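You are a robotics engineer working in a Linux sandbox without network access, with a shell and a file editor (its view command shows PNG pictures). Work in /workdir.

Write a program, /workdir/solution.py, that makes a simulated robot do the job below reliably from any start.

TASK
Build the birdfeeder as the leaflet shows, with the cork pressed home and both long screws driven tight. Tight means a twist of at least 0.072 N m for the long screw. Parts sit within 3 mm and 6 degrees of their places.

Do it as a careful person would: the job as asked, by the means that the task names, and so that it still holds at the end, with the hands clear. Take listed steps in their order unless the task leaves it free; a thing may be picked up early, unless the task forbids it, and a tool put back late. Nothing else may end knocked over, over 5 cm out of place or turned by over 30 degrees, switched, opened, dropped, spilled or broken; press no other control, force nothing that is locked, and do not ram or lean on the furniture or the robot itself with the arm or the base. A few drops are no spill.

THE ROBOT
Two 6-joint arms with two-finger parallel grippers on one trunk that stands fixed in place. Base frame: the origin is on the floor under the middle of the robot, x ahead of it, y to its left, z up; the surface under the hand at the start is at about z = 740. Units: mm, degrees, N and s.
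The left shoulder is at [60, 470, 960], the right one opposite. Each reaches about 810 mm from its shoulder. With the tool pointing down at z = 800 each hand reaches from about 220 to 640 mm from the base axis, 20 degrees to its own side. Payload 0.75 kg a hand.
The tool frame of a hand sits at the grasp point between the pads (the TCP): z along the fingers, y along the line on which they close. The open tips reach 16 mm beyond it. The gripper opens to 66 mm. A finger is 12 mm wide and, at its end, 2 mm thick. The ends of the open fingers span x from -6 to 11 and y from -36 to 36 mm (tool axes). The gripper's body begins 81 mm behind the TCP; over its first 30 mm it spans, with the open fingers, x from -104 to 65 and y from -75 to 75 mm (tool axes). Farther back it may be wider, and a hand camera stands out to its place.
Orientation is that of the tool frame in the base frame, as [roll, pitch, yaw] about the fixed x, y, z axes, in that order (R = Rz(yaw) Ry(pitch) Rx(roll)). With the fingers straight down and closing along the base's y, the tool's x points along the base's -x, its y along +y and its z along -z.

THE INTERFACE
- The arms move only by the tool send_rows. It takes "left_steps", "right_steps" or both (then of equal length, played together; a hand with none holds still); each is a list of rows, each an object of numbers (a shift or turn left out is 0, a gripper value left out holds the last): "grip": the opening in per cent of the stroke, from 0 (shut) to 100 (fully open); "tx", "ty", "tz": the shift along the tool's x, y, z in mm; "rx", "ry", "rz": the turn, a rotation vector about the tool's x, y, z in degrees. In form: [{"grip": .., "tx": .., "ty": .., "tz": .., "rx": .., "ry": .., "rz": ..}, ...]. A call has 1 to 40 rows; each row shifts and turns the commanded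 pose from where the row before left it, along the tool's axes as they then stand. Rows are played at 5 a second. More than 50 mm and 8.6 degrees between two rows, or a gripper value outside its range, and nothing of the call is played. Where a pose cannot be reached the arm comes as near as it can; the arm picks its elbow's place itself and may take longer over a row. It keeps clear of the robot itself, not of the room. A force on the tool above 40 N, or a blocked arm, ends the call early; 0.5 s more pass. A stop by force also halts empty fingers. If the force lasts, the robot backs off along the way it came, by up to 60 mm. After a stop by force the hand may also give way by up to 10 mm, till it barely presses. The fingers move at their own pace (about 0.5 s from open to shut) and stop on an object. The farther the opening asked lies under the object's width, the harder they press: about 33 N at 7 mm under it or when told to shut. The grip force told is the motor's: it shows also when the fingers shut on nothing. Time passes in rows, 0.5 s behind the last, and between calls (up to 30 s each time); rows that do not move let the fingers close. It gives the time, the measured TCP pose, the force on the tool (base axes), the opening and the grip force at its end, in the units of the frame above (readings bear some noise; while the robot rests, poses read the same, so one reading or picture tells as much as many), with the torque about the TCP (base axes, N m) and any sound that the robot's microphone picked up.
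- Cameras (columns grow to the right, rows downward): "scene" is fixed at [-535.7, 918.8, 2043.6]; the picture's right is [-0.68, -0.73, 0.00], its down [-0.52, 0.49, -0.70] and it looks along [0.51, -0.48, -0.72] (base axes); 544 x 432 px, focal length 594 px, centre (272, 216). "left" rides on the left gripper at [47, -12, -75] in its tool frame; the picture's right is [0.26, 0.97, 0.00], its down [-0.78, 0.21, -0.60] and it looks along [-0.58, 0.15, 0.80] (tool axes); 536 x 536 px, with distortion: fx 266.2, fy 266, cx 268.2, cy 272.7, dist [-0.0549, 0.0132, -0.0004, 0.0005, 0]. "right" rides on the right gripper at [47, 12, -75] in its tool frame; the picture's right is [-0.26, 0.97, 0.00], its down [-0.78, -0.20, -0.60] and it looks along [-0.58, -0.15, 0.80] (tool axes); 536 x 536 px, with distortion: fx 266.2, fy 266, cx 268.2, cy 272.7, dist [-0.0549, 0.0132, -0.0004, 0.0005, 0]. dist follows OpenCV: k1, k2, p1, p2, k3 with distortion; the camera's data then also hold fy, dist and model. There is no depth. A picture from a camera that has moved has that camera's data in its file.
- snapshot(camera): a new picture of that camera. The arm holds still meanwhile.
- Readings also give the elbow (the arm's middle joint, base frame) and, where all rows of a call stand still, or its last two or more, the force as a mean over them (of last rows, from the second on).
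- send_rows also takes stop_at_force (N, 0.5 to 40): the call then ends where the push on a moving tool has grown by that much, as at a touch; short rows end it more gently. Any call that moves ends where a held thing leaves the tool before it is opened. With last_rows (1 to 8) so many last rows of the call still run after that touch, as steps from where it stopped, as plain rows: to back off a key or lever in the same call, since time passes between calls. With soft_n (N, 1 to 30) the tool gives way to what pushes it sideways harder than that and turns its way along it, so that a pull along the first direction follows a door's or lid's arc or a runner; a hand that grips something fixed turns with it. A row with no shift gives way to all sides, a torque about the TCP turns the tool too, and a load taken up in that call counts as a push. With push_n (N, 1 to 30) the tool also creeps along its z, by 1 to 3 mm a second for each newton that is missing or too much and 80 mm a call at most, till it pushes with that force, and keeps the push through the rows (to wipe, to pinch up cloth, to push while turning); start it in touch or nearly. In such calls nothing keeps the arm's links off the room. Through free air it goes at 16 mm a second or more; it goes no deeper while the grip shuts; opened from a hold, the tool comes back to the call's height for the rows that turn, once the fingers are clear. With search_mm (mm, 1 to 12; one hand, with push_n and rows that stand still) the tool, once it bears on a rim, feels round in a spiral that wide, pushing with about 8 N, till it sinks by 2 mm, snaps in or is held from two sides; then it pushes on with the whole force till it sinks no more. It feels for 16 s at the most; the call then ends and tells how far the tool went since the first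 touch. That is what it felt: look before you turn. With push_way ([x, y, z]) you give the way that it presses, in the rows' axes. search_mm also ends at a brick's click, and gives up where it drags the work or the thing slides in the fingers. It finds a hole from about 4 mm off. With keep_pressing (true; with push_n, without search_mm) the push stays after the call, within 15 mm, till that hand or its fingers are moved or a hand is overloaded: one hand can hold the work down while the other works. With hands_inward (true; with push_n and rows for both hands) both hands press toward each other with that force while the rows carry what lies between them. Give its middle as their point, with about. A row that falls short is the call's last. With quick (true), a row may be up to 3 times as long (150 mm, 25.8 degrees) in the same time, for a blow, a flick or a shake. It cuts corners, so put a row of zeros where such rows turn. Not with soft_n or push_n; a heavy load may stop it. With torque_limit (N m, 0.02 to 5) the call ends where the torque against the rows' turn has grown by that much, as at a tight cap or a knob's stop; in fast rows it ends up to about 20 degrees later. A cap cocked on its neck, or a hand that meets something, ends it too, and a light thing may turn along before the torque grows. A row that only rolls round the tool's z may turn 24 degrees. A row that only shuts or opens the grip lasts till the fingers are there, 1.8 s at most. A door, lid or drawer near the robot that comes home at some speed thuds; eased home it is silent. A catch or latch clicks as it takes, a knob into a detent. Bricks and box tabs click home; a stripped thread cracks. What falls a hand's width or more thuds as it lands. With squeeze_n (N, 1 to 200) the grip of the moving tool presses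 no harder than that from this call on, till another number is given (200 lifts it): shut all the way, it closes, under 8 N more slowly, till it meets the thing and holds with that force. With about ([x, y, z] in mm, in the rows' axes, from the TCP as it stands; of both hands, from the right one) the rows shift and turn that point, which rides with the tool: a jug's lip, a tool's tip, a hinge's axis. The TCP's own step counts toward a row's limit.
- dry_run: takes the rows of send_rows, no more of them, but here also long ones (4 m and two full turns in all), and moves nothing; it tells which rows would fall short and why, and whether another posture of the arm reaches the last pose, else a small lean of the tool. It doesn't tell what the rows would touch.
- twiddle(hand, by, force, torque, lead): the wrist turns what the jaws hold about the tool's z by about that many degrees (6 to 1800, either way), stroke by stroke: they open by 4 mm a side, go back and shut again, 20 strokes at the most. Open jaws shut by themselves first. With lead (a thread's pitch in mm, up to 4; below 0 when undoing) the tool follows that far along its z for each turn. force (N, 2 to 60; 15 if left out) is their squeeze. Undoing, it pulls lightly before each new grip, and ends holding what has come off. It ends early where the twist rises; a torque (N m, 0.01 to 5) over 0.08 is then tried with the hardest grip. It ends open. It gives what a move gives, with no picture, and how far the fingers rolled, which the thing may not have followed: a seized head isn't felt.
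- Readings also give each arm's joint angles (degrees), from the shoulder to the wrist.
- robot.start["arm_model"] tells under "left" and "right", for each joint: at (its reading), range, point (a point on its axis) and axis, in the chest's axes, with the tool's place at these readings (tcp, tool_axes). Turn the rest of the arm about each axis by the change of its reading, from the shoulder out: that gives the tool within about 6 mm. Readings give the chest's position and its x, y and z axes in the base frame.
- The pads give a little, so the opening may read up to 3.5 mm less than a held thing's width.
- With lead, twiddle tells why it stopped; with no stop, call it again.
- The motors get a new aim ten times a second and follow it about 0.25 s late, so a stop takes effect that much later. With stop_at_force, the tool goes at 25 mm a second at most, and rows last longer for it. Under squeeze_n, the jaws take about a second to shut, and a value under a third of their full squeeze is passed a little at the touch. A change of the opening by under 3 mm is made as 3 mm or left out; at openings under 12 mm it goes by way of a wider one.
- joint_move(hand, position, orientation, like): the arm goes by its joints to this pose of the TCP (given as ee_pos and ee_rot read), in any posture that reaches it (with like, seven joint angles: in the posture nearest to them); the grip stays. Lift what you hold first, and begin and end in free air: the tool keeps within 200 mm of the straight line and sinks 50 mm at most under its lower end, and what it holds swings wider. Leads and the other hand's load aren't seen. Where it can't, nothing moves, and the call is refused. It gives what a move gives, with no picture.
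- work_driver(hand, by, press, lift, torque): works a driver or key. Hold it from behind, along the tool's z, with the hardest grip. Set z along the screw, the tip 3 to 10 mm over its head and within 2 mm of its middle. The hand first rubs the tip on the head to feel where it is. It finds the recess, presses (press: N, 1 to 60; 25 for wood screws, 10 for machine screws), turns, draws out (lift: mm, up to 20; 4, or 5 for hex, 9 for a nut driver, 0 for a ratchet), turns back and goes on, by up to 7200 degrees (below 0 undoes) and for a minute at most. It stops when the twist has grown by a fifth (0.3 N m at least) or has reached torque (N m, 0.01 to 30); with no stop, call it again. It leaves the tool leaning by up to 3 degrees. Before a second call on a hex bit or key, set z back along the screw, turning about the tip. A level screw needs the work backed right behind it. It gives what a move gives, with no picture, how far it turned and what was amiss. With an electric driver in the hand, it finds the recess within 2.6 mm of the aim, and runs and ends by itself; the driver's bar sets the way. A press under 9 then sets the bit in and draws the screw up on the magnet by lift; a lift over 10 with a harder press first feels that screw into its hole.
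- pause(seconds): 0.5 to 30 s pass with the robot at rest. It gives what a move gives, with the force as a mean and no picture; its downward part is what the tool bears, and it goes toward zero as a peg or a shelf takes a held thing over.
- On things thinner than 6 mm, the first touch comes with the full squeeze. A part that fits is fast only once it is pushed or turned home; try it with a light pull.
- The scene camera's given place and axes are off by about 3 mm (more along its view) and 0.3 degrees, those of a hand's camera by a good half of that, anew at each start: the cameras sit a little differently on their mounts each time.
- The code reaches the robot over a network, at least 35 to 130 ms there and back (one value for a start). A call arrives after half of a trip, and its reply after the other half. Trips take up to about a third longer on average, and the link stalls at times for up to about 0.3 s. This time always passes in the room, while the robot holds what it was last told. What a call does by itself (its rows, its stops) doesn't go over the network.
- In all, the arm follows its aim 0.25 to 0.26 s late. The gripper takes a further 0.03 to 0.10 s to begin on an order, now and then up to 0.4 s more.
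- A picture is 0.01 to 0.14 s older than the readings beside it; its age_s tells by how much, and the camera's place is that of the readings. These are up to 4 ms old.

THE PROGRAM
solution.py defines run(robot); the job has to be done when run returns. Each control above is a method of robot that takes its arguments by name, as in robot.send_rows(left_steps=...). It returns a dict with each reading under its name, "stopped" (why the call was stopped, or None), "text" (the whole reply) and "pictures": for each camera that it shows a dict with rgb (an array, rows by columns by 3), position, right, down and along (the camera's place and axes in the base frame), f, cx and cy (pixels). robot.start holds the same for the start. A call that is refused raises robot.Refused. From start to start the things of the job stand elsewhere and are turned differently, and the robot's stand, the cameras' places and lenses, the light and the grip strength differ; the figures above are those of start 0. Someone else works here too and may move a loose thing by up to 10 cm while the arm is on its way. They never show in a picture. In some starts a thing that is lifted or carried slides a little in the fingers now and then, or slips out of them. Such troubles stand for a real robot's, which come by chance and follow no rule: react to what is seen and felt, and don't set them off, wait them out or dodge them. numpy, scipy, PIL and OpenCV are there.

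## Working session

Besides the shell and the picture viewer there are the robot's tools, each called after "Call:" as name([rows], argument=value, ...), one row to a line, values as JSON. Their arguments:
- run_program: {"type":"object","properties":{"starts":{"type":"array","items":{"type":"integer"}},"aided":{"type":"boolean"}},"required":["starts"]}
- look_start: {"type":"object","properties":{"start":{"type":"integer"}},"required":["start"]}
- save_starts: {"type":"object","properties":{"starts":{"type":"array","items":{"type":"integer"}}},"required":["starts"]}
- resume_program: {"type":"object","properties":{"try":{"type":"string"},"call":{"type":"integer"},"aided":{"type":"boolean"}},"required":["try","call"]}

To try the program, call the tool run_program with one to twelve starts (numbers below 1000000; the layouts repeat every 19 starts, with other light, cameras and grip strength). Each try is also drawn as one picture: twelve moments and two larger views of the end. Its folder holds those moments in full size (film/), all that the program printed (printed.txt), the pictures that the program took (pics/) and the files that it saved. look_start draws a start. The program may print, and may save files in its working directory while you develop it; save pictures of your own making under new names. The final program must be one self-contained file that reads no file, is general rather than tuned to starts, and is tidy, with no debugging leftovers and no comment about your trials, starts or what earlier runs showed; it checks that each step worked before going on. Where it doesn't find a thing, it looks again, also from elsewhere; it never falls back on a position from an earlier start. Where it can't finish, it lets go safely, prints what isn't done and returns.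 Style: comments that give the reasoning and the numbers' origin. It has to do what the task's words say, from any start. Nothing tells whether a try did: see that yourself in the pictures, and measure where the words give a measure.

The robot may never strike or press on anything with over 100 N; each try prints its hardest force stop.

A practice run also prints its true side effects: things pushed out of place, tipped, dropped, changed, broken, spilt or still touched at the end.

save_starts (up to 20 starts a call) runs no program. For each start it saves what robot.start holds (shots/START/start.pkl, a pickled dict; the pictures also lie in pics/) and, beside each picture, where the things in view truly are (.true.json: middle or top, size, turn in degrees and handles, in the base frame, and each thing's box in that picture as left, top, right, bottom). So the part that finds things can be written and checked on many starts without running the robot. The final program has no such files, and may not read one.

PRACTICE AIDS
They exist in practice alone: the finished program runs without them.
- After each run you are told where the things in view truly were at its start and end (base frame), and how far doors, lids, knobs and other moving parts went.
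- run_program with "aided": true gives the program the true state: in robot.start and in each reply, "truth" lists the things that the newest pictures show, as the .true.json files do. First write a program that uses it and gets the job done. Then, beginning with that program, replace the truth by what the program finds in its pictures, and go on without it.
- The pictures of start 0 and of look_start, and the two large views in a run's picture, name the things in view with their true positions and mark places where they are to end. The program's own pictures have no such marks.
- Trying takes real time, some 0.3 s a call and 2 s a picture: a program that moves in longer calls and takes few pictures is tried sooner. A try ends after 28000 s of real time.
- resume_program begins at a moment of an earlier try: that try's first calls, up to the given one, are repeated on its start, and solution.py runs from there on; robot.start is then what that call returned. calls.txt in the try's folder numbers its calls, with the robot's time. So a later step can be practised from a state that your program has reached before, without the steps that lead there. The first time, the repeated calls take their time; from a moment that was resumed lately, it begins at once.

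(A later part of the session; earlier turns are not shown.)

View /workdir/tmp/a.png

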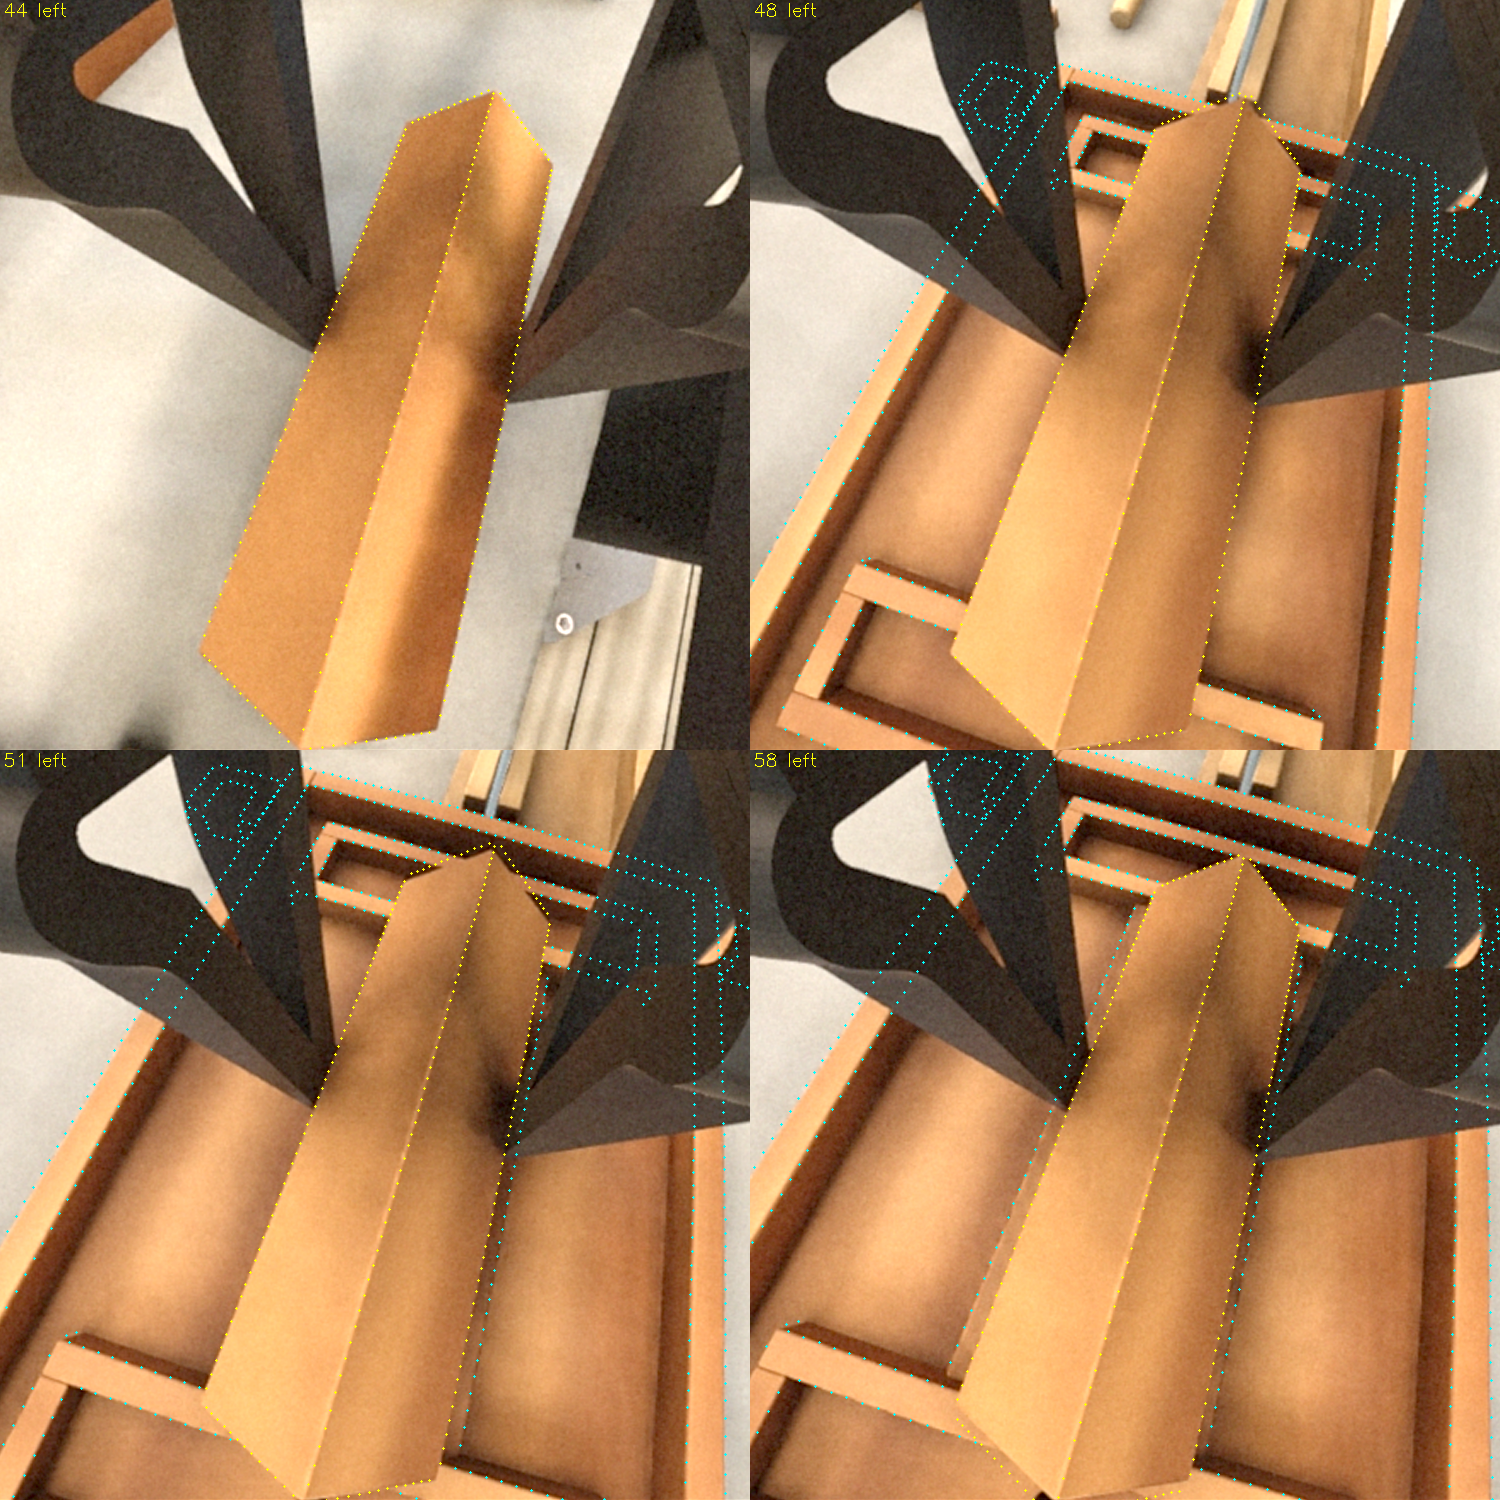

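```bash
cd /workdir && wc -l src/* dev/*.py && cat src/a_geom.py src/b_shape.py src/c_parts.py
```

```text
   103 src/a_geom.py
   145 src/b_shape.py
   141 src/c_parts.py
   231 src/d_arm.py
   228 src/e_view.py
   131 src/f_hand.py
    84 src/g_space.py
   117 src/h_bench.py
   127 src/i_find.py
   194 src/j_survey.py
   194 src/k_plan.py
   218 src/l_moves.py
   196 src/m_job.py
    19 dev/c1.py
    21 dev/c2.py
    31 dev/cal.py
   107 dev/eba.py
    16 dev/f1.py
    23 dev/f2.py
    13 dev/f3.py
    31 dev/f4.py
    20 dev/f5.py
    25 dev/fake.py
    45 dev/fing.py
    41 dev/harness.py
    18 dev/k0.py
    20 dev/k1.py
    19 dev/k2.py
    40 dev/k3.py
    62 dev/k4.py
    46 dev/k5.py
    18 dev/kin0.py
    39 dev/lagfit.py
    49 dev/lib.py
    19 dev/m0.py
    17 dev/m1.py
    67 dev/m2.py
     1 dev/models.py
    27 dev/ov.py
    34 dev/pba.py
    15 dev/pics.py
    44 dev/plantest.py
    23 dev/rect.py
     9 dev/replay.py
     1 dev/sol.py
    23 dev/sv.py
    29 dev/t1.py
    23 dev/t2.py
     9 dev/t3.py
    21 dev/t4.py
    21 dev/t5.py
    10 dev/t6.py
     6 dev/t7.py
    10 dev/t8.py
    68 dev/view0.py
    45 dev/wrap.py
    24 dev/xlib.py
  3358 total
import functools
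import itertools
import math

import cv2
import numpy as np
from scipy.spatial import ConvexHull
from scipy.spatial.transform import Rotation

# ----------------------------------------------------------------------------
# Poses: 4 x 4 matrices in mm. A twist is (shift in mm, rotation vector in rad).
# ----------------------------------------------------------------------------
DEG = math.pi / 180
EX, EY, EZ = np.eye(3)


def turn(axis, degrees):
    return cv2.Rodrigues(np.asarray(axis, float) * degrees * DEG)[0]


def pose(at=(0, 0, 0), axes=None):
    result = np.eye(4)
    result[:3, 3] = at
    if axes is not None:
        result[:3, :3] = axes
    return result


def flat(x, y, z, yaw=0.0):
    """An upright pose."""
    return pose((x, y, z), turn(EZ, yaw))


def inv(T):
    return pose(-T[:3, :3].T @ T[:3, 3], T[:3, :3].T)


def apply(T, points):
    return np.asarray(points, float) @ T[:3, :3].T + T[:3, 3]


def shifted(T, by):
    return pose(T[:3, 3] + by, T[:3, :3])


def from_twist(twist):
    twist = np.asarray(twist, float)
    return pose(twist[:3], cv2.Rodrigues(twist[3:].copy())[0])


def to_twist(T):
    R = T[:3, :3]
    axis = np.array([R[2, 1] - R[1, 2], R[0, 2] - R[2, 0], R[1, 0] - R[0, 1]]) / 2
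    sin, cos = np.linalg.norm(axis), (np.trace(R) - 1) / 2
    if cos < -0.9:
        return np.r_[T[:3, 3], Rotation.from_matrix(R).as_rotvec()]
    return np.concatenate([T[:3, 3], axis * math.atan2(sin, cos) / max(sin, 1e-12)])


def skew(v):
    return np.array([[0, -v[2], v[1]], [v[2], 0, -v[0]], [-v[1], v[0], 0]])


def adjoint(T):
    """Carries a twist in T's own frame over to the frame that T is given in."""
    A = np.zeros((6, 6))
    A[:3, :3] = A[3:, 3:] = T[:3, :3]
    A[:3, 3:] = skew(T[:3, 3]) @ T[:3, :3]
    return A


def unit(v):
    v = np.asarray(v, float)
    return v / np.maximum(np.linalg.norm(v, axis=-1, keepdims=True), 1e-9)


def wrap(degrees, period=360.0):
    return (degrees + period / 2) % period - period / 2


def heading(v):
    return math.degrees(math.atan2(v[1], v[0]))


def yaw_of(T):
    return heading(T[:3, 0])


def angle_between(a, b):
    return math.degrees(math.acos(np.clip(unit(a) @ unit(b), -1, 1)))


def spread(mm, degrees):
    """Six standard deviations of a twist."""
    return np.r_[np.broadcast_to(mm, 3), np.broadcast_to(degrees, 3) * DEG]




def scatter_about(frame, deviations):
    """The covariance of a twist that has these deviations at the frame's origin and along its axes."""
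    A = adjoint(frame)
    return A @ np.diag(np.square(deviations)) @ A.T
# ----------------------------------------------------------------------------
# Shapes: convex prisms, whose creases a picture shows as edges.
# ----------------------------------------------------------------------------
class Prism:
    """A convex outline drawn out along an axis; the outline's coordinates are the two next axes."""

    def __init__(self, outline, axis, low, high, sharp=True):
        outline = np.asarray(outline, float)
        n = len(outline)
        self.sharp = sharp
        self.corners = np.roll(np.vstack([np.c_[np.full(n, end), outline] for end in (low, high)]), axis, 1)
        side = np.roll(outline, -1, 0) - outline
        out = unit(np.c_[side[:, 1], -side[:, 0]])
        out *= np.sign(out[0] @ (outline[0] - outline.mean(0)))
        up = math.copysign(1, high - low)
        self.normals = np.roll(np.vstack([np.c_[np.zeros(n), out], [-up, 0, 0], [up, 0, 0]]), axis, 1)
        self.offsets = (self.normals @ self.corners.T).max(1)
        # Each crease: its two corners and its two faces.
        self.creases = [c for i in range(n) for c in (
            (i, (i + 1) % n, i, n), (n + i, n + (i + 1) % n, i, n + 1), (i, n + i, i, (i - 1) % n))]


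class Hull:
    """The convex hull of some points; it hides and obstructs, but is never looked for."""
    sharp = False

    def __init__(self, points):
        self.corners = np.array(points, float)
        hull = ConvexHull(self.corners)
        planes = np.unique(hull.equations.round(4), axis=0)
        self.normals, self.offsets = planes[:, :3], -planes[:, 3]
        self.creases = {tuple(sorted(pair)) for face in hull.simplices for pair in itertools.combinations(face, 2)}


def box(x0, x1, y0, y1, z0, z1, sharp=True):
    return Prism([(x0, y0), (x1, y0), (x1, y1), (x0, y1)], 2, z0, z1, sharp)


def drum(radius, axis, low, high, centre=(0, 0)):
    """A cylinder; its edges are given as rings and rods."""
    a = np.arange(12) * math.pi / 6
    return Prism(0.98 * radius * np.c_[np.cos(a), np.sin(a)] + centre, axis, low, high, sharp=False)


class Shape:
    """rings: (centre, normal of the face, radius, is a hole).
    rods: (end, end, radius, radius) and, for a rounded edge, the way that it faces.
    lines: (end, end, normal, normal) for edges that no prism has."""

    def __init__(self, prisms, rings=(), rods=(), lines=(), step=3.0, skip=None):
        self.prisms, self.rings, self.rods, self.step = prisms, rings, rods, step
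        self.corners = np.vstack([p.corners for p in prisms])
        self.middle = (self.corners.min(0) + self.corners.max(0)) / 2
        self.half = np.ptp(self.corners, axis=0) / 2
        self.radius = np.linalg.norm(self.corners - self.middle, axis=1).max()
        wire = np.vstack([np.linspace(a, b, 2 + int(np.linalg.norm(b - a) / max(step, 5)))
                          for p in prisms for a, b in (p.corners[list(c[:2])] for c in p.creases)])
        self.wire = wire[np.unique(np.rint(wire / 2), axis=0, return_index=True)[1]]
        most = max(len(p.offsets) for p in prisms)
        self.normals = np.array([np.resize(p.normals, (most, 3)) for p in prisms])
        self.offsets = np.array([np.resize(p.offsets, most) for p in prisms])
        self.lines = [(p.corners[a], p.corners[b], p.normals[f], p.normals[g])
                      for p in prisms if p.sharp for a, b, f, g in p.creases]
        own = len(self.lines)
        self.lines += [tuple(np.array(line, float)) for line in lines]
        rows = []
        for k, (a, b, n1, n2) in enumerate(self.lines):
            length = np.linalg.norm(b - a)
            count = max(1, round((length - 2) / step))
            for t in (1 + (np.arange(count) + 0.5) / count * (length - 2)) / length:
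                rows.append(np.r_[a + t * (b - a), (b - a) / length, n1, n2, k, t])
        for k, (centre, normal, radius, hole) in enumerate(rings, len(self.lines)):
            u = unit(np.cross(normal, EX if abs(normal[0]) < 0.9 else EY))
            v = np.cross(normal, u)
            for t in np.linspace(0, 2 * math.pi, max(12, int(2 * math.pi * radius / step)), endpoint=False):
                out = u * math.cos(t) + v * math.sin(t)
                rows.append(np.r_[centre + radius * out, np.cross(normal, out), normal, normal if hole else out, k, t])
        rows = np.array(rows).reshape(-1, 14)
        point, n1, n2 = rows[:, :3], rows[:, 6:9], rows[:, 9:12]
        # Where prisms abut there is no crease: the space just outside a face is then filled.
        buried = np.zeros(len(rows), bool)
        for a, b in ((n1, n2), (n2, n1)):
            buried |= self.distance(point + 0.3 * a - 0.3 * unit(b - a * (a * b).sum(1, keepdims=True))) < 0
        buried &= rows[:, 12] < own
        if skip:
            buried |= skip(*point.T)
        self.samples = rows[~buried]

    def distance(self, points):
        """How far the points lie outside the shape at least; below zero inside."""
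        beyond = self.normals.reshape(-1, 3) @ points.T - self.offsets.reshape(-1, 1)
        return beyond.reshape(self.offsets.shape + (-1,)).max(1).min(0)

    def near(self, points, reach):
        return points[(np.abs(points - self.middle) < self.half + reach).all(1)]

    def hides(self, eye, points, margin=-0.15):
        """Which points the shape, grown by the margin, hides from the eye; all in the shape's frame."""
        sight = points - eye
        closest = np.clip(sight @ (self.middle - eye) / (sight * sight).sum(1), 0, 1)
        hidden = np.linalg.norm(eye + closest[:, None] * sight - self.middle, axis=1) < self.radius + 1
        if hidden.any():
            room = (self.offsets + margin - self.normals @ eye).astype(np.float32)[..., None]
            rate = self.normals.astype(np.float32) @ sight[hidden].T.astype(np.float32)
            with np.errstate(divide='ignore', invalid='ignore'):
                t = room / rate
            enter = np.where(rate < 0, t, 0).max(1)
            leave = np.where(rate >= 0, t, 1).min(1)
            hidden[hidden] = (np.maximum(enter, 0) < np.minimum(leave, 1)).any(0)
        return hidden

    def edges(self, eye):
        """Edge samples facing the eye, as rows of point, tangent, two normals, line number, parameter."""
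        rows = self.samples
        sight = unit(eye - rows[:, :3])
        facing = np.maximum((sight * rows[:, 6:9]).sum(1), (sight * rows[:, 9:12]).sum(1))
        found = [rows[facing > 0.05]]
        for k, (a, b, ra, rb, *faces) in enumerate(self.rods):
            a, b = np.array(a, float), np.array(b, float)
            count = max(2, round(np.linalg.norm(b - a) / self.step))
            t = ((np.arange(count) + 0.5) / count)[:, None]
            axis, radius = unit(b - a), ra + t * (rb - ra)
            toward = eye - a - ((eye - a) @ axis) * axis
            # The outline is where the surface's normal stands square to the line of sight.
            cos = (ra + (rb - ra) * ((eye - a) @ axis) / np.linalg.norm(b - a)) / (np.linalg.norm(toward) + 1e-6)
            if abs(cos) < 0.9:
                for side in (-1, 1):
                    out = cos * unit(toward) + side * math.sqrt(1 - cos ** 2) * np.cross(axis, unit(toward))
                    if faces and out @ unit(faces[0]) < math.sqrt(0.5):
                        continue
                    fixed = np.r_[unit(b - a + (rb - ra) * out), out, out, -1 - 2 * k - (side > 0)]
                    found.append(np.c_[a + t * (b - a) + radius * out, np.tile(fixed, (count, 1)), t])
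        return np.vstack(found)


def gap(a, Ta, b, Tb, enough=25.0):
    """The room between two shapes, up to enough. Two convex bodies meet with an edge in the other."""
    between = inv(Ta) @ Tb
    if np.linalg.norm(apply(between, b.middle) - a.middle) > a.radius + b.radius + enough:
        return enough
    for shape, other, T in ((a, b, between), (b, a, inv(between))):
        points = shape.near(apply(T, other.wire), max(enough, 0))
        if len(points):
            enough = min(enough, shape.distance(points).min())
    return enough


# ----------------------------------------------------------------------------
# The kit. Sizes are in mm, measured in close pictures of the parts. A thing's frame lies in the
# middle of its underside as it stands, with x along the feeder's ridge (a perch's: on its axis).
# ----------------------------------------------------------------------------
TABLE = 740.0
SIGNS = (-1, 1)
FLOOR = 16.0                     # the tray's floor
GABLE_X = 75.0                   # gables and screws stand this far from the middle
RIDGE = FLOOR + 100 + 17.8       # floor, gable and ridge board
FOOT = 2.2                       # the hanger's foot
SCREW_LENGTH, SCREW_HEAD = 132.0, 4.0


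def on_table(x, y, z):
    """Edges on the table are lost in their own shadow."""
    return z < 0.5


def base_shape():
    prisms = [box(-110, 110, -75, 75, 0, FLOOR)]
    for s in SIGNS:
        prisms += [box(-110, 110, s * 67, s * 75, FLOOR, 28), box(s * 102, s * 110, -67, 67, FLOOR, 28),
                   box(s * 59.5, s * 65.5, -56.5, 56.5, FLOOR, 25), box(s * 84.5, s * 90.5, -56.5, 56.5, FLOOR, 25),
                   box(-59.5, 59.5, s * 20.8, s * 25.2, FLOOR, 21)]
        for t in SIGNS:
            prisms += [box(s * 65.5, s * 84.5, t * 50.5, t * 56.5, FLOOR, 25), box(s * 86, s * 110, t * 75, t * 107.3, 0, 10),
                       box(s * 86, s * 110, t * 80.7, t * 87.5, 10, 20), box(s * 86, s * 110, t * 100.5, t * 107.3, 10, 20),
                       box(s * 103, s * 110, t * 87.5, t * 100.5, 10, 20)]
    return Shape(prisms, [((s * GABLE_X, 0, FLOOR), EZ, 2.7, True) for s in SIGNS], skip=on_table)


def gable_shape():
    """The grooves, 4.4 wide and 6 deep, are in the +x face."""
    def outline(*ys):
        return [(ys[-1], 0), (ys[0], 0)] + [(y, min(100, 100 - 0.462 * (abs(y) - 22))) for y in ys]

    prisms = [Prism(outline(-50, -22, 22, 50), 0, -9, 3), Prism(outline(-34, -22, 22, 34), 0, 3, 9)]
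    for s in SIGNS:
        prisms += [Prism(outline(s * 38.4, s * 50), 0, 3, 9), box(3, 9, s * 34, s * 38.4, 0, 22.5)]
    return Shape(prisms, [((0, 0, 100), EZ, 3.35, True)], step=2.5)


def roof_shape():
    prisms = [box(-110, 110, -22, 22, 24.2, 42)]
    prisms += [Prism([(s * 22, 24.2), (s * 73.9, 0), (s * 74, 6.7), (s * 22, 31.1)], 0, -110, 110) for s in SIGNS]
    return Shape(prisms, [((x, 0, 42), EZ, r, True) for x, r in ((-GABLE_X, 3.7), (0, 13.5), (GABLE_X, 3.7))])


def hanger_shape():
    prisms, rings = [box(-60.4, 60.4, -11.9, 11.9, 35.6, 37.6), drum(12.5, 1, -2.4, 2.4, (49.7, 0))], []
    for s in SIGNS:
        prisms += [box(s * 60.4, s * 62.4, -11.9, 11.9, 0, 37.6), box(s * 62.4, s * 88, -11.9, 11.9, 0, FOOT)]
        rings += [((s * GABLE_X, 0, FOOT), EZ, 3.5, True), ((0, s * 2.4, 49.7), s * EY, 12.5, False),
                  ((0, s * 2.4, 49.7), s * EY, 7.9, True)]
    return Shape(prisms, rings, step=2)


def driver_shape():
    """From the bit's tip up: shaft, nose with the way bar, rounded body with a black pad on each x face."""
    c, r = 14.8, 6.2
    prisms = [Prism([(20.7, c), (c, 20.7), (-c, 20.7), (-20.7, c), (-20.7, -c), (-c, -20.7), (c, -20.7), (20.7, -c)],
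                    2, 101, 207.5, False),
              drum(14, 2, 78, 101), drum(3, 2, 0, 78), box(-4.5, 4.5, -24, 24, 79, 90, False)]
    rods, lines = [((0, 0, 84), (0, 0, 100), 14.1, 14.1), ((0, 0, 8), (0, 0, 72), 3.1, 3.1)], []
    for s, t in itertools.product(SIGNS, SIGNS):
        z = 154.2 + t * (53.8 - r)
        rods += [((s * c, t * c, 100.4 + r), (s * c, t * c, 208 - r), r, r, (s, t, 0)),
                 ((s * c, -c, z), (s * c, c, z), r, r, (s, 0, t)), ((-c, s * c, z), (c, s * c, z), r, r, (0, s, t))]
        lines += [((s * 21, t * 13.6, 114.2), (s * 21, t * 13.6, 178.5), s * EX, s * EX),
                  ((s * 21, -13.6, 146.3 + t * 32.2), (s * 21, 13.6, 146.3 + t * 32.2), s * EX, s * EX)]
    return Shape(prisms, (), rods, lines, step=2.5)


def pane_rack_shape():
    rails = [box(-84.8, 84.8, s * 30 + t * 2.4, s * 30 + t * 10, 7.6, 27.8) for s in SIGNS for t in SIGNS]
    return Shape([box(-84.8, 84.8, -49.7, 49.7, 0, 7.6)] + rails, skip=on_table)


def perch_rack_shape():
    prisms = [box(-62.3, 62.3, -5.8, 5.8, 0, 4.8)]
    for s in SIGNS:
        prisms += [box(s * 62.3, s * 78, -45, 45, 0, 9.7)]
        prisms += [box(s * 62.3, s * 78, c + t * 7.2, c + t * 11.6, 9.7, 15.7) for c in (-28.2, 28.2) for t in SIGNS]
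    return Shape(prisms, skip=on_table)


class Kind:
    """colour: its class in View.colours. least: the support below which a fit is taken for chance, some 0.7
    of what a right one has. mass: kg, from its volume. symmetry: the turn about z that leaves it the same.
    lift: how far it must rise to come clear of a rack. entry: how deep it goes into its seat.
    rests: the poses in which it is found on the table."""

    def __init__(self, name, shape, colour, least, mass=0.0, symmetry=180, lift=25, entry=0, rests=(np.eye(4),)):
        self.name, self.shape, self.colour, self.least, self.mass = name, shape, colour, least, mass
        self.symmetry, self.lift, self.entry, self.rests = symmetry, lift, entry, rests


BASE = Kind('base', base_shape(), 'wood', 0.45, 0.35)
WEDGE = Kind('wedge', Shape([Prism([(-20, 0), (20, 0), (20, 12.7), (0, 31.8), (-20, 12.7)], 0, -59, 59)], step=2),
             'wood', 0.2, 0.05, entry=9)
PERCH = Kind('perch', Shape([drum(6, 0, -102, 102)], [((s * 102, 0, 0), s * EX, 6, False) for s in SIGNS],
                            [((-102, 0, 0), (102, 0, 0), 6, 6)], step=2),
             'pale', 0.28, 0.015, entry=10, rests=(pose((0, 0, 6)), pose((0, 0, 15.7))))
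GABLE = Kind('gable', gable_shape(), 'wood', 0.3, 0.09, symmetry=360, entry=9)
PANE = Kind('pane', Shape([box(-71.4, 71.4, -1.5, 1.5, 0, 68)], step=2.5,
                          skip=lambda x, y, z: (np.abs(x) > 68) & (np.abs(z - 34) > 31)),
            'grey', 0.22, 0.035, lift=32, entry=72)
ROOF = Kind('roof', roof_shape(), 'green', 0.4, 0.2, entry=6)
CORK = Kind('cork', Shape([drum(17, 2, 12, 23.3), drum(11.3, 2, 0, 12)],
                          [((0, 0, 23.2), EZ, 16.9, False), ((0, 0, 12.3), -EZ, 16.9, False)],
                          [((0, 0, 13), (0, 0, 22), 17, 17)], step=1.5), 'pale', 0.28, 0.005, symmetry=15, entry=12)
HANGER = Kind('hanger', hanger_shape(), 'grey', 0.25, 0.1)
SCREW = Kind('screw', Shape([drum(2, 2, 0, 128), drum(4.5, 2, 128, 132)],
                            [((0, 0, 131.8), EZ, 4.4, False), ((0, 0, 128), -EZ, 4.4, False)],
                            [((0, 0, 2), (0, 0, 127), 2, 2), ((0, 0, 128), (0, 0, 132), 4.5, 4.5)], step=2),
             'grey', 0.18, 0.013, symmetry=15, lift=68, entry=RIDGE + FOOT - FLOOR)
DRIVER = Kind('driver', driver_shape(), 'red', 0.18, 0.3, lift=66, entry=52)
PANE_RACK = Kind('pane rack', pane_rack_shape(), 'pale', 0.33)
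PERCH_RACK = Kind('perch rack', perch_rack_shape(), 'pale', 0.3)
SCREW_BLOCK = Kind('screw block', Shape([box(-46, 46, -20.3, 20.3, 0, 62)], skip=on_table), 'pale', 0.3)
DRIVER_BLOCK = Kind('driver block', Shape([box(-96, 96, -32, 32, 0, 70)],
                                          [((s * 41.5, 0, 70), EZ, 4, True) for s in SIGNS], skip=on_table), 'pale', 0.3)
HAND_DRIVER = Kind('hand driver', Shape([drum(18, 2, 90, 197), drum(3, 2, 70, 90)]), 'pale', 1.0)
LEAFLET = Kind('leaflet', Shape([Prism([(-96, 0), (96, 0), (57, 265)], 0, -210, 210, False)], step=6,
                                lines=[((s * 211, -93, 5), (s * 211, 55, 261), (0, -0.87, 0.5), s * EX) for s in SIGNS]
                                + [((-211, -93.5, 4.5), (211, -93.5, 4.5), (0, -0.87, 0.5), (0, -0.87, 0.5))]),
               'grey', 0.3, symmetry=360)

# Where the leaflet puts each part, in the base's frame.
SEATS = {
    WEDGE: [flat(0, 0, FLOOR)],
    PERCH: [flat(0, s * 94, 16) for s in SIGNS],
    GABLE: [flat(-GABLE_X, 0, FLOOR), flat(GABLE_X, 0, FLOOR, 180)],
    PANE: [flat(0, s * 36.2, FLOOR + 22.5) for s in SIGNS],
    ROOF: [flat(0, 0, RIDGE - 42)],
    CORK: [flat(0, 0, RIDGE - 12)],
    HANGER: [flat(0, 0, RIDGE)],
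    SCREW: [flat(s * GABLE_X, 0, FLOOR) for s in SIGNS],
}
```

```bash
cd /workdir && cat src/d_arm.py src/f_hand.py
```

```text
# ----------------------------------------------------------------------------
# Belief: one Kalman filter over the arms' hidden errors and the poses of all things.
# ----------------------------------------------------------------------------
class Belief:
    """Each member owns a block of the state and has locate(): its pose in the room, and how a change
    of the state twists that pose (in the room's axes)."""
    SIZE = 204  # two arms of 30 numbers, and up to 24 things of 6

    def __init__(self):
        self.P = np.zeros((self.SIZE, self.SIZE))
        self.members, self.used = [], 0

    def enter(self, member, deviations):
        member.block = slice(self.used, self.used + len(deviations))
        self.used += len(deviations)
        self.members.append(member)
        self.reset(member.block, deviations)

    def reset(self, block, deviations):
        self.P[block, :] = self.P[:, block] = 0
        self.loosen(block, deviations)

    def loosen(self, block, deviations):
        self.P[block, block] += np.diag(np.square(deviations)) if np.ndim(deviations) == 1 else deviations

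    def relative(self, a, b):
        """b's pose in a's frame (the room's if a is None), and how the state twists it in b's own axes."""
        T, J = b.locate()
        Ta, Ja = a.locate() if a else (np.eye(4), 0)
        return inv(Ta) @ T, adjoint(inv(T)) @ (J - Ja)

    def doubt(self, a, b):
        G = self.relative(a, b)[1]
        return G @ self.P @ G.T

    def learn(self, a, b, T, weight, pull=0.0):
        """Takes in that b's pose in a's frame is T, twisted by what solves weight @ twist = pull."""
        total = np.zeros(self.SIZE)
        for _ in range(3):
            now, G = self.relative(a, b)
            PG = self.P @ G.T
            gain = PG @ np.linalg.inv(np.eye(6) + weight @ G @ PG)
            step = gain @ (pull + weight @ (to_twist(inv(now) @ T) + G @ total)) - total
            total += step
            for member in self.members:
                member.nudge(step[member.block])
            if np.abs((G @ step)[3:]).max() < 0.3 * DEG:
                break
        self.P -= gain @ weight @ PG.T
        self.P = (self.P + self.P.T) / 2


class Thing:
    """Its pose is kept in its parent's frame: the room (None), a hand, or the thing that it sits in."""

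    def __init__(self, belief, kind, T, deviations, parent=None):
        self.belief, self.kind, self.shape, self.T, self.parent = belief, kind, kind.shape, T, parent
        self.seat = None     # its place in the base's frame, once it sits there
        self.lost = False
        belief.enter(self, deviations)

    def nudge(self, step):
        if step.any():
            self.T = self.T @ from_twist(step)

    def pose(self):
        return self.parent.pose() @ self.T if self.parent else self.T

    def locate(self):
        T, J = self.parent.locate() if self.parent else (np.eye(4), np.zeros((6, Belief.SIZE)))
        T = T @ self.T
        J[:, self.block] += adjoint(T)
        return T, J

    def pass_to(self, parent, deviations):
        """Changes the parent and keeps the pose, which the change disturbs by about the deviations."""
        self.T, G = self.belief.relative(parent, self)
        P = self.belief.P
        P[self.block, :] = G @ P
        P[:, self.block] = P @ G.T
        self.parent = parent
        self.belief.loosen(self.block, deviations)

    def put(self, parent, T, deviations):
        self.parent, self.T = parent, T
        self.belief.reset(self.block, deviations)


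# ----------------------------------------------------------------------------
# The arms. Link lengths and joint ranges are those of robot.start["arm_model"].
# ----------------------------------------------------------------------------
UPPER_ARM, FOREARM, WRIST = np.array([60.0, 0, 300]), 300.0, 199.8
LOWEST, HIGHEST = np.array([-175, -104, 2, -175, 8, -175]), np.array([175, 70, 178, 175, 126, 175])
REACH = 594.0  # of 606: closer to the stretched arm the elbow swings far for every millimetre
TIP = np.array([3.5, 0, 16])  # the middle of the fingers' ends
OPENING = 66.0

# The gripper in the tool frame, from the task's figures and from its outline in the hand cameras.
# A finger's y counts outward from its pad.
FINGER = ([(x, y, 16) for x in (-1.2, 8.7) for y in (0, 1.5)] + [(-23, 5.5, -53), (-23, 27, -53), (20, 5, -37), (20, 22, -37)],
          [(x, y, z) for x, z in ((19, -42), (26, -45), (28, -52), (20, -75), (-30, -75), (-30, -64), (-23, -53))
           for y in (6.5, 26.5)])
GRIPPER_BODY = [box(-38, 28, -76, 76, -108, -75, False), box(-40, 30, -25, 25, -170, -108, False),
                box(-120, -40, -26, 26, -146, -89, False)]

# The stand's table-like top as the robot keeps clear of it, and each arm's turret on it.
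STAND = Shape([box(-100, 175, -700, 700, 770, 837, False)] + [drum(95, 2, 837, 1000, (60, s * 470)) for s in SIGNS])


def rotation_y(a):
    c, s = math.cos(a), math.sin(a)
    return np.array([[c, 0, s], [0, 1, 0], [-s, 0, c]])


def rotation_z(a):
    c, s = math.cos(a), math.sin(a)
    return np.array([[c, -s, 0], [s, c, 0], [0, 0, 1]])


class Arm:
    """q holds the six joint angles as they are read. The true arm differs by `error`: an offset and a
    scale error at each joint, a twist of the arm on its stand, one of the camera on the hand, and a
    small twist of the hand that changes with the posture and stands for everything else."""
    WANDER = spread(0.3, 0.04)
    DEVIATIONS = np.r_[0.7, 0.7, 0.7, 2.5, 2.5, 2.5, [0.12] * 6, spread(4, 0.2), spread(1.5, 0.2), WANDER]

    def __init__(self, belief, name, start):
        self.belief, self.name, self.side = belief, name, 1 if name == 'left' else -1
        self.shoulder = np.array([60.0, 470.0 * self.side, 960.0])
        self.error = np.zeros(30)
        belief.enter(self, self.DEVIATIONS)
        self.held, self.shapes = None, {}
        self.q = self.solve(self.reading(start), strict=False)
        self.width = start[name + '_grip_width']
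        self.mount = inv(self.reading(start)) @ given_pose(start['pictures'][name])
        self.lens = Lens(start['pictures'][name])

    def reading(self, reply):
        axes = Rotation.from_euler('xyz', reply[self.name + '_ee_rot'], degrees=True).as_matrix()
        return pose(reply[self.name + '_ee_pos'], axes)

    def links(self, q):
        """The ideal arm: its tool pose, and a point and the axis of each joint."""
        a = np.asarray(q) * DEG
        turret = rotation_z(-self.side * a[0])
        fore = turret @ rotation_y(a[1] + a[2])
        rolled = fore @ rotation_z(-self.side * a[3])
        hand = rolled @ rotation_y(a[4]) @ rotation_z(-self.side * a[5])
        elbow = self.shoulder + turret @ rotation_y(a[1]) @ UPPER_ARM
        wrist = elbow + FOREARM * fore[:, 2]
        points = np.array([self.shoulder, self.shoulder, elbow, wrist, wrist, wrist])
        axes = np.array([-self.side * EZ, turret[:, 1], turret[:, 1], -self.side * fore[:, 2], rolled[:, 1],
                         -self.side * hand[:, 2]])
        return pose(wrist + WRIST * hand[:, 2], hand), points, axes

    def solve(self, T, strict=True):
        """The ideal arm's joint angles, elbow up; None where the wrist is out of reach."""
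        x, y, z = T[:3, 3] - WRIST * T[:3, 2] - self.shoulder
        span, upper = math.sqrt(x * x + y * y + z * z), math.hypot(60, 300)
        if strict and not 120 < span < REACH:
            return None
        azimuth, slope = math.atan2(y, x), math.atan2(math.hypot(x, y), z)
        lower = slope - math.acos(min(1, (upper ** 2 + span ** 2 - FOREARM ** 2) / (2 * upper * span))) - math.atan2(60, 300)
        fore = slope + math.acos(min(1, (FOREARM ** 2 + span ** 2 - upper ** 2) / (2 * FOREARM * span)))
        R = (rotation_z(azimuth) @ rotation_y(fore)).T @ T[:3, :3]
        return np.array([-self.side * azimuth, lower, fore - lower, -self.side * math.atan2(R[1, 2], R[0, 2]),
                         math.acos(np.clip(R[2, 2], -1, 1)), -self.side * math.atan2(R[2, 1], -R[2, 0])]) / DEG

    def footing(self):
        return pose(self.shoulder) @ from_twist(self.error[12:18]) @ pose(-self.shoulder)

    def bent(self, q):
        return q + self.error[:6] + self.error[6:12] * q / 100

    def pose(self, q=None):
        """Where the tool truly is."""
        return self.footing() @ self.links(self.bent(self.q if q is None else q))[0] @ from_twist(self.error[24:])

    def joints_for(self, T, margin=3.0):
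        """The readings at which the tool truly is at T, or None."""
        q = self.solve(inv(self.footing()) @ T @ inv(from_twist(self.error[24:])))
        if q is None:
            return None
        q = (q - self.error[:6]) / (1 + self.error[6:12] / 100)
        return q if (q > LOWEST + margin).all() and (q < HIGHEST - margin).all() and abs(q[3]) < 120 else None

    def locate(self, q=None):
        q = self.q if q is None else q
        _, points, axes = self.links(self.bent(q))
        T, footing = self.pose(q), self.footing()
        joints = adjoint(footing) @ np.c_[np.cross(points, axes), axes].T * DEG
        J = np.zeros((6, Belief.SIZE))
        J[:, self.block] = np.c_[joints, joints * q / 100, adjoint(footing @ pose(self.shoulder)), np.zeros((6, 6)), adjoint(T)]
        return T, J

    def camera_on_hand(self):
        return self.mount @ from_twist(self.error[18:24])

    def nudge(self, step):
        self.error += step

    def moved_to(self, q):
        """What was learnt of the posture's own error fades over some 40 degrees of joint travel."""
        keep = math.exp(-np.linalg.norm(q - self.q) / 40)
        block = slice(self.block.stop - 6, self.block.stop)
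        self.error[24:] *= keep
        self.belief.P[block, :] *= keep
        self.belief.P[:, block] *= keep
        self.belief.loosen(block, self.WANDER * math.sqrt(1 - keep ** 2))
        self.q = q

    def fingers(self, width):
        return [np.array(points) * (1, s, 1) + (0, s * width / 2, 0) for s in SIGNS for points in FINGER]

    def gripper(self, width=None):
        width = int(round(self.width if width is None else width))
        if width not in self.shapes:
            camera = box(28, 65, -12 * self.side - 14, -12 * self.side + 14, -98, -67, False)
            self.shapes[width] = Shape([Hull(points) for points in self.fingers(width)] + GRIPPER_BODY + [camera])
        return self.shapes[width]

    def load(self):
        return [(self.held.shape, self.held.T)] if self.held else []

    def bones(self, q):
        """Points along the upper arm, forearm and wrist; the links are some 40 mm thick around them."""
        T, points, _ = self.links(self.bent(q))
        return np.vstack([np.linspace(points[1], points[2], 6)[2:], np.linspace(points[2], points[3], 11)[1:],
                          apply(T, (0, 0, -165))])


# ----------------------------------------------------------------------------
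# Driving an arm.
# ----------------------------------------------------------------------------
class Trouble(Exception):
    """A step did not work out; it may be tried again."""


DOWN = np.diag([-1.0, 1, -1])
FAST, STEADY, SLOW = 34.0, 12.0, 3.0  # mm a row


def facing(yaw, pitch=0.0, roll=0.0):
    """Tool axes: fingers down, camera looking along the yaw; the pitch swings the fingers that way."""
    return turn(EZ, yaw) @ turn(EY, -pitch) @ turn(EX, roll) @ DOWN


def size_of(step):
    """A step's length in mm, where the 8.6 degrees allowed to a row count as its 50 mm."""
    twist = to_twist(step)
    return max(np.linalg.norm(twist[:3]), np.linalg.norm(twist[3:]) / DEG * 50 / 8.6)


class Hand(Arm):
    """Each joint is a spring with friction. It trails its aim by a sag, in proportion to gravity's
    torque, and by a band in the direction of travel. Both are added to the aims beforehand; the
    figures are from slow moves to and fro, and a small filter for each joint keeps them up to date."""
    SAG = np.array([0, 0.16, 0.13, 0.77, 1.1, 0])           # degrees per N m
    BAND = np.array([0.25, 0.25, 0.55, 0.22, 0.22, 0.42])   # degrees

    def __init__(self, bench, name):
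        super().__init__(bench.belief, name, bench.robot.start)
        self.bench, self.grasp = bench, None
        self.aim = None                                      # the commanded pose, while it is known
        self.lags = np.c_[np.zeros(6), self.BAND]
        self.lag_doubt = np.tile(np.diag([0.2, 0.08]) ** 2, (6, 1, 1))

    def lag(self, q, way):
        T, points, axes = self.links(q)
        weights = [((points[1] + points[2]) / 2, 0.8, 2), ((points[2] + points[3]) / 2, 0.6, 3), (apply(T, (0, 0, -120)), 0.9, 6)]
        if self.held:
            weights.append((apply(T @ self.held.T, self.held.shape.middle), self.held.kind.mass, 6))
        torque = np.zeros(6)
        for at, mass, joints in weights:
            arm = at - points[:joints]
            torque[:joints] += 9.81e-3 * mass * (axes[:joints, 1] * arm[:, 0] - axes[:joints, 0] * arm[:, 1])
        band = self.lags[:, 1] + np.r_[0, 0.09 * abs(torque[1]), np.zeros(4)]
        return self.lags[:, 0] - self.SAG * torque + band * way

    def learn_lag(self, goal, way, travel):
        self.lag_doubt[:, 0, 0] += 0.02 ** 2 + (0.003 * min(travel, 40)) ** 2
        for j in np.flatnonzero(np.abs(way) > 0.9):
            h, P = np.array([1, way[j]]), self.lag_doubt[j]
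            gain = P @ h / (h @ P @ h + 0.1 ** 2)
            self.lags[j] += gain * np.clip(goal[j] - self.q[j], -0.6, 0.6)
            P -= np.outer(gain, h @ P)
        self.lags[:, 1] = np.clip(self.lags[:, 1], 0.3 * self.BAND, 2 * self.BAND)

    def grip_of(self, width):
        return float(np.clip(width / OPENING * 100, 0, 100))

    def send(self, rows, **options):
        return self.bench.call('send_rows', **{self.name + '_steps': rows}, **options)

    def resume(self):
        """Makes the commanded pose known: rows only tell changes, a joint move tells the pose itself."""
        aim = self.links(self.q + self.lag(self.q, 0))[0]
        self.bench.call('joint_move', hand=self.name, position=aim[:3, 3].tolist(), like=np.insert(self.q, 2, 0).tolist(),
                        orientation=Rotation.from_matrix(aim[:3, :3]).as_euler('xyz', degrees=True).tolist())
        self.aim = aim

    def play(self, aims, width=None, **options):
        """Sends the commanded poses as rows. A stop, by force or because a held thing is lost, is trouble."""
        rows = []
        for aim in aims:
            for left in range(math.ceil(size_of(inv(self.aim) @ aim) / 48 + 1e-9), 0, -1):
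                twist = to_twist(inv(self.aim) @ aim) / left
                rows.append(dict(zip(('tx', 'ty', 'tz', 'rx', 'ry', 'rz'), np.r_[twist[:3], twist[3:] / DEG].tolist())))
                self.aim = self.aim @ from_twist(twist)
        if width is not None:
            rows[0]['grip'] = self.grip_of(width)
        for first in range(0, len(rows), 40):
            reply = self.send(rows[first:first + 40], **options)
            if reply['stopped']:
                self.aim = self.reading(reply)
                raise Trouble(f"the {self.name} arm was stopped: {reply['stopped']}")
        return reply

    def follow(self, path, speed, width=None, free=True):
        """Runs along joint waypoints, easing in and out. The last row takes the band away again, or the
        joints would creep on. Only moves through free air teach the lags."""
        if self.aim is None:
            self.resume()
        path = np.vstack([self.q, path])
        poses = [self.links(q)[0] for q in path]
        steps = [max(size_of(inv(a) @ b), 5 * np.abs(dq).max()) for a, b, dq in zip(poses, poses[1:], np.diff(path, axis=0))]
        length = np.r_[0, np.cumsum(steps)]
        t = np.linspace(0, 1, 3 + math.ceil(1.5 * length[-1] / speed))
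        rows = np.stack([np.interp(length[-1] * t * t * (3 - 2 * t), length, joint) for joint in path.T], 1)
        way, aims = np.zeros(6), []
        for before, q in zip(rows, rows[1:]):
            way = np.clip(way + (q - before) / 0.08, -1, 1)
            aims.append(self.links(q + self.lag(q, way))[0])
        goal = path[-1]
        reply = self.play(aims + [aims[-1]] * 2 + [self.links(goal + self.lag(goal, 0))[0]], width)
        if free:
            self.learn_lag(goal, way, np.linalg.norm(goal - path[0]))
        return reply

    def straight(self, start, goal, margin=1.0):
        """Joint waypoints along a straight line of the true tool, or None."""
        twist = to_twist(inv(start) @ goal)
        count = 1 + int(size_of(from_twist(twist)) / 12)
        path = [self.joints_for(start @ from_twist(twist * (k + 1) / count), margin) for k in range(count)]
        return None if any(q is None for q in path) else path

    def standoff(self, T, by):
        """The pose drawn back along the fingers and, where that is out of reach, toward the camera's side."""
        poses = (T @ pose((aside, 0, -by)) for aside in (0, 10, 20, 40, 70) if aside < by)
        return next((back for back in poses if self.joints_for(back) is not None), None)

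    def go(self, goal, speed=STEADY, width=None, free=True):
        path = None if goal is None else self.straight(self.pose(), goal)
        if path is None:
            raise Trouble(f'the {self.name} arm cannot reach')
        return self.follow(path, speed, width, free)

    def open_to(self, width):
        reply = self.send([{'grip': self.grip_of(width)}])
        return reply[self.name + '_grip_width']
```

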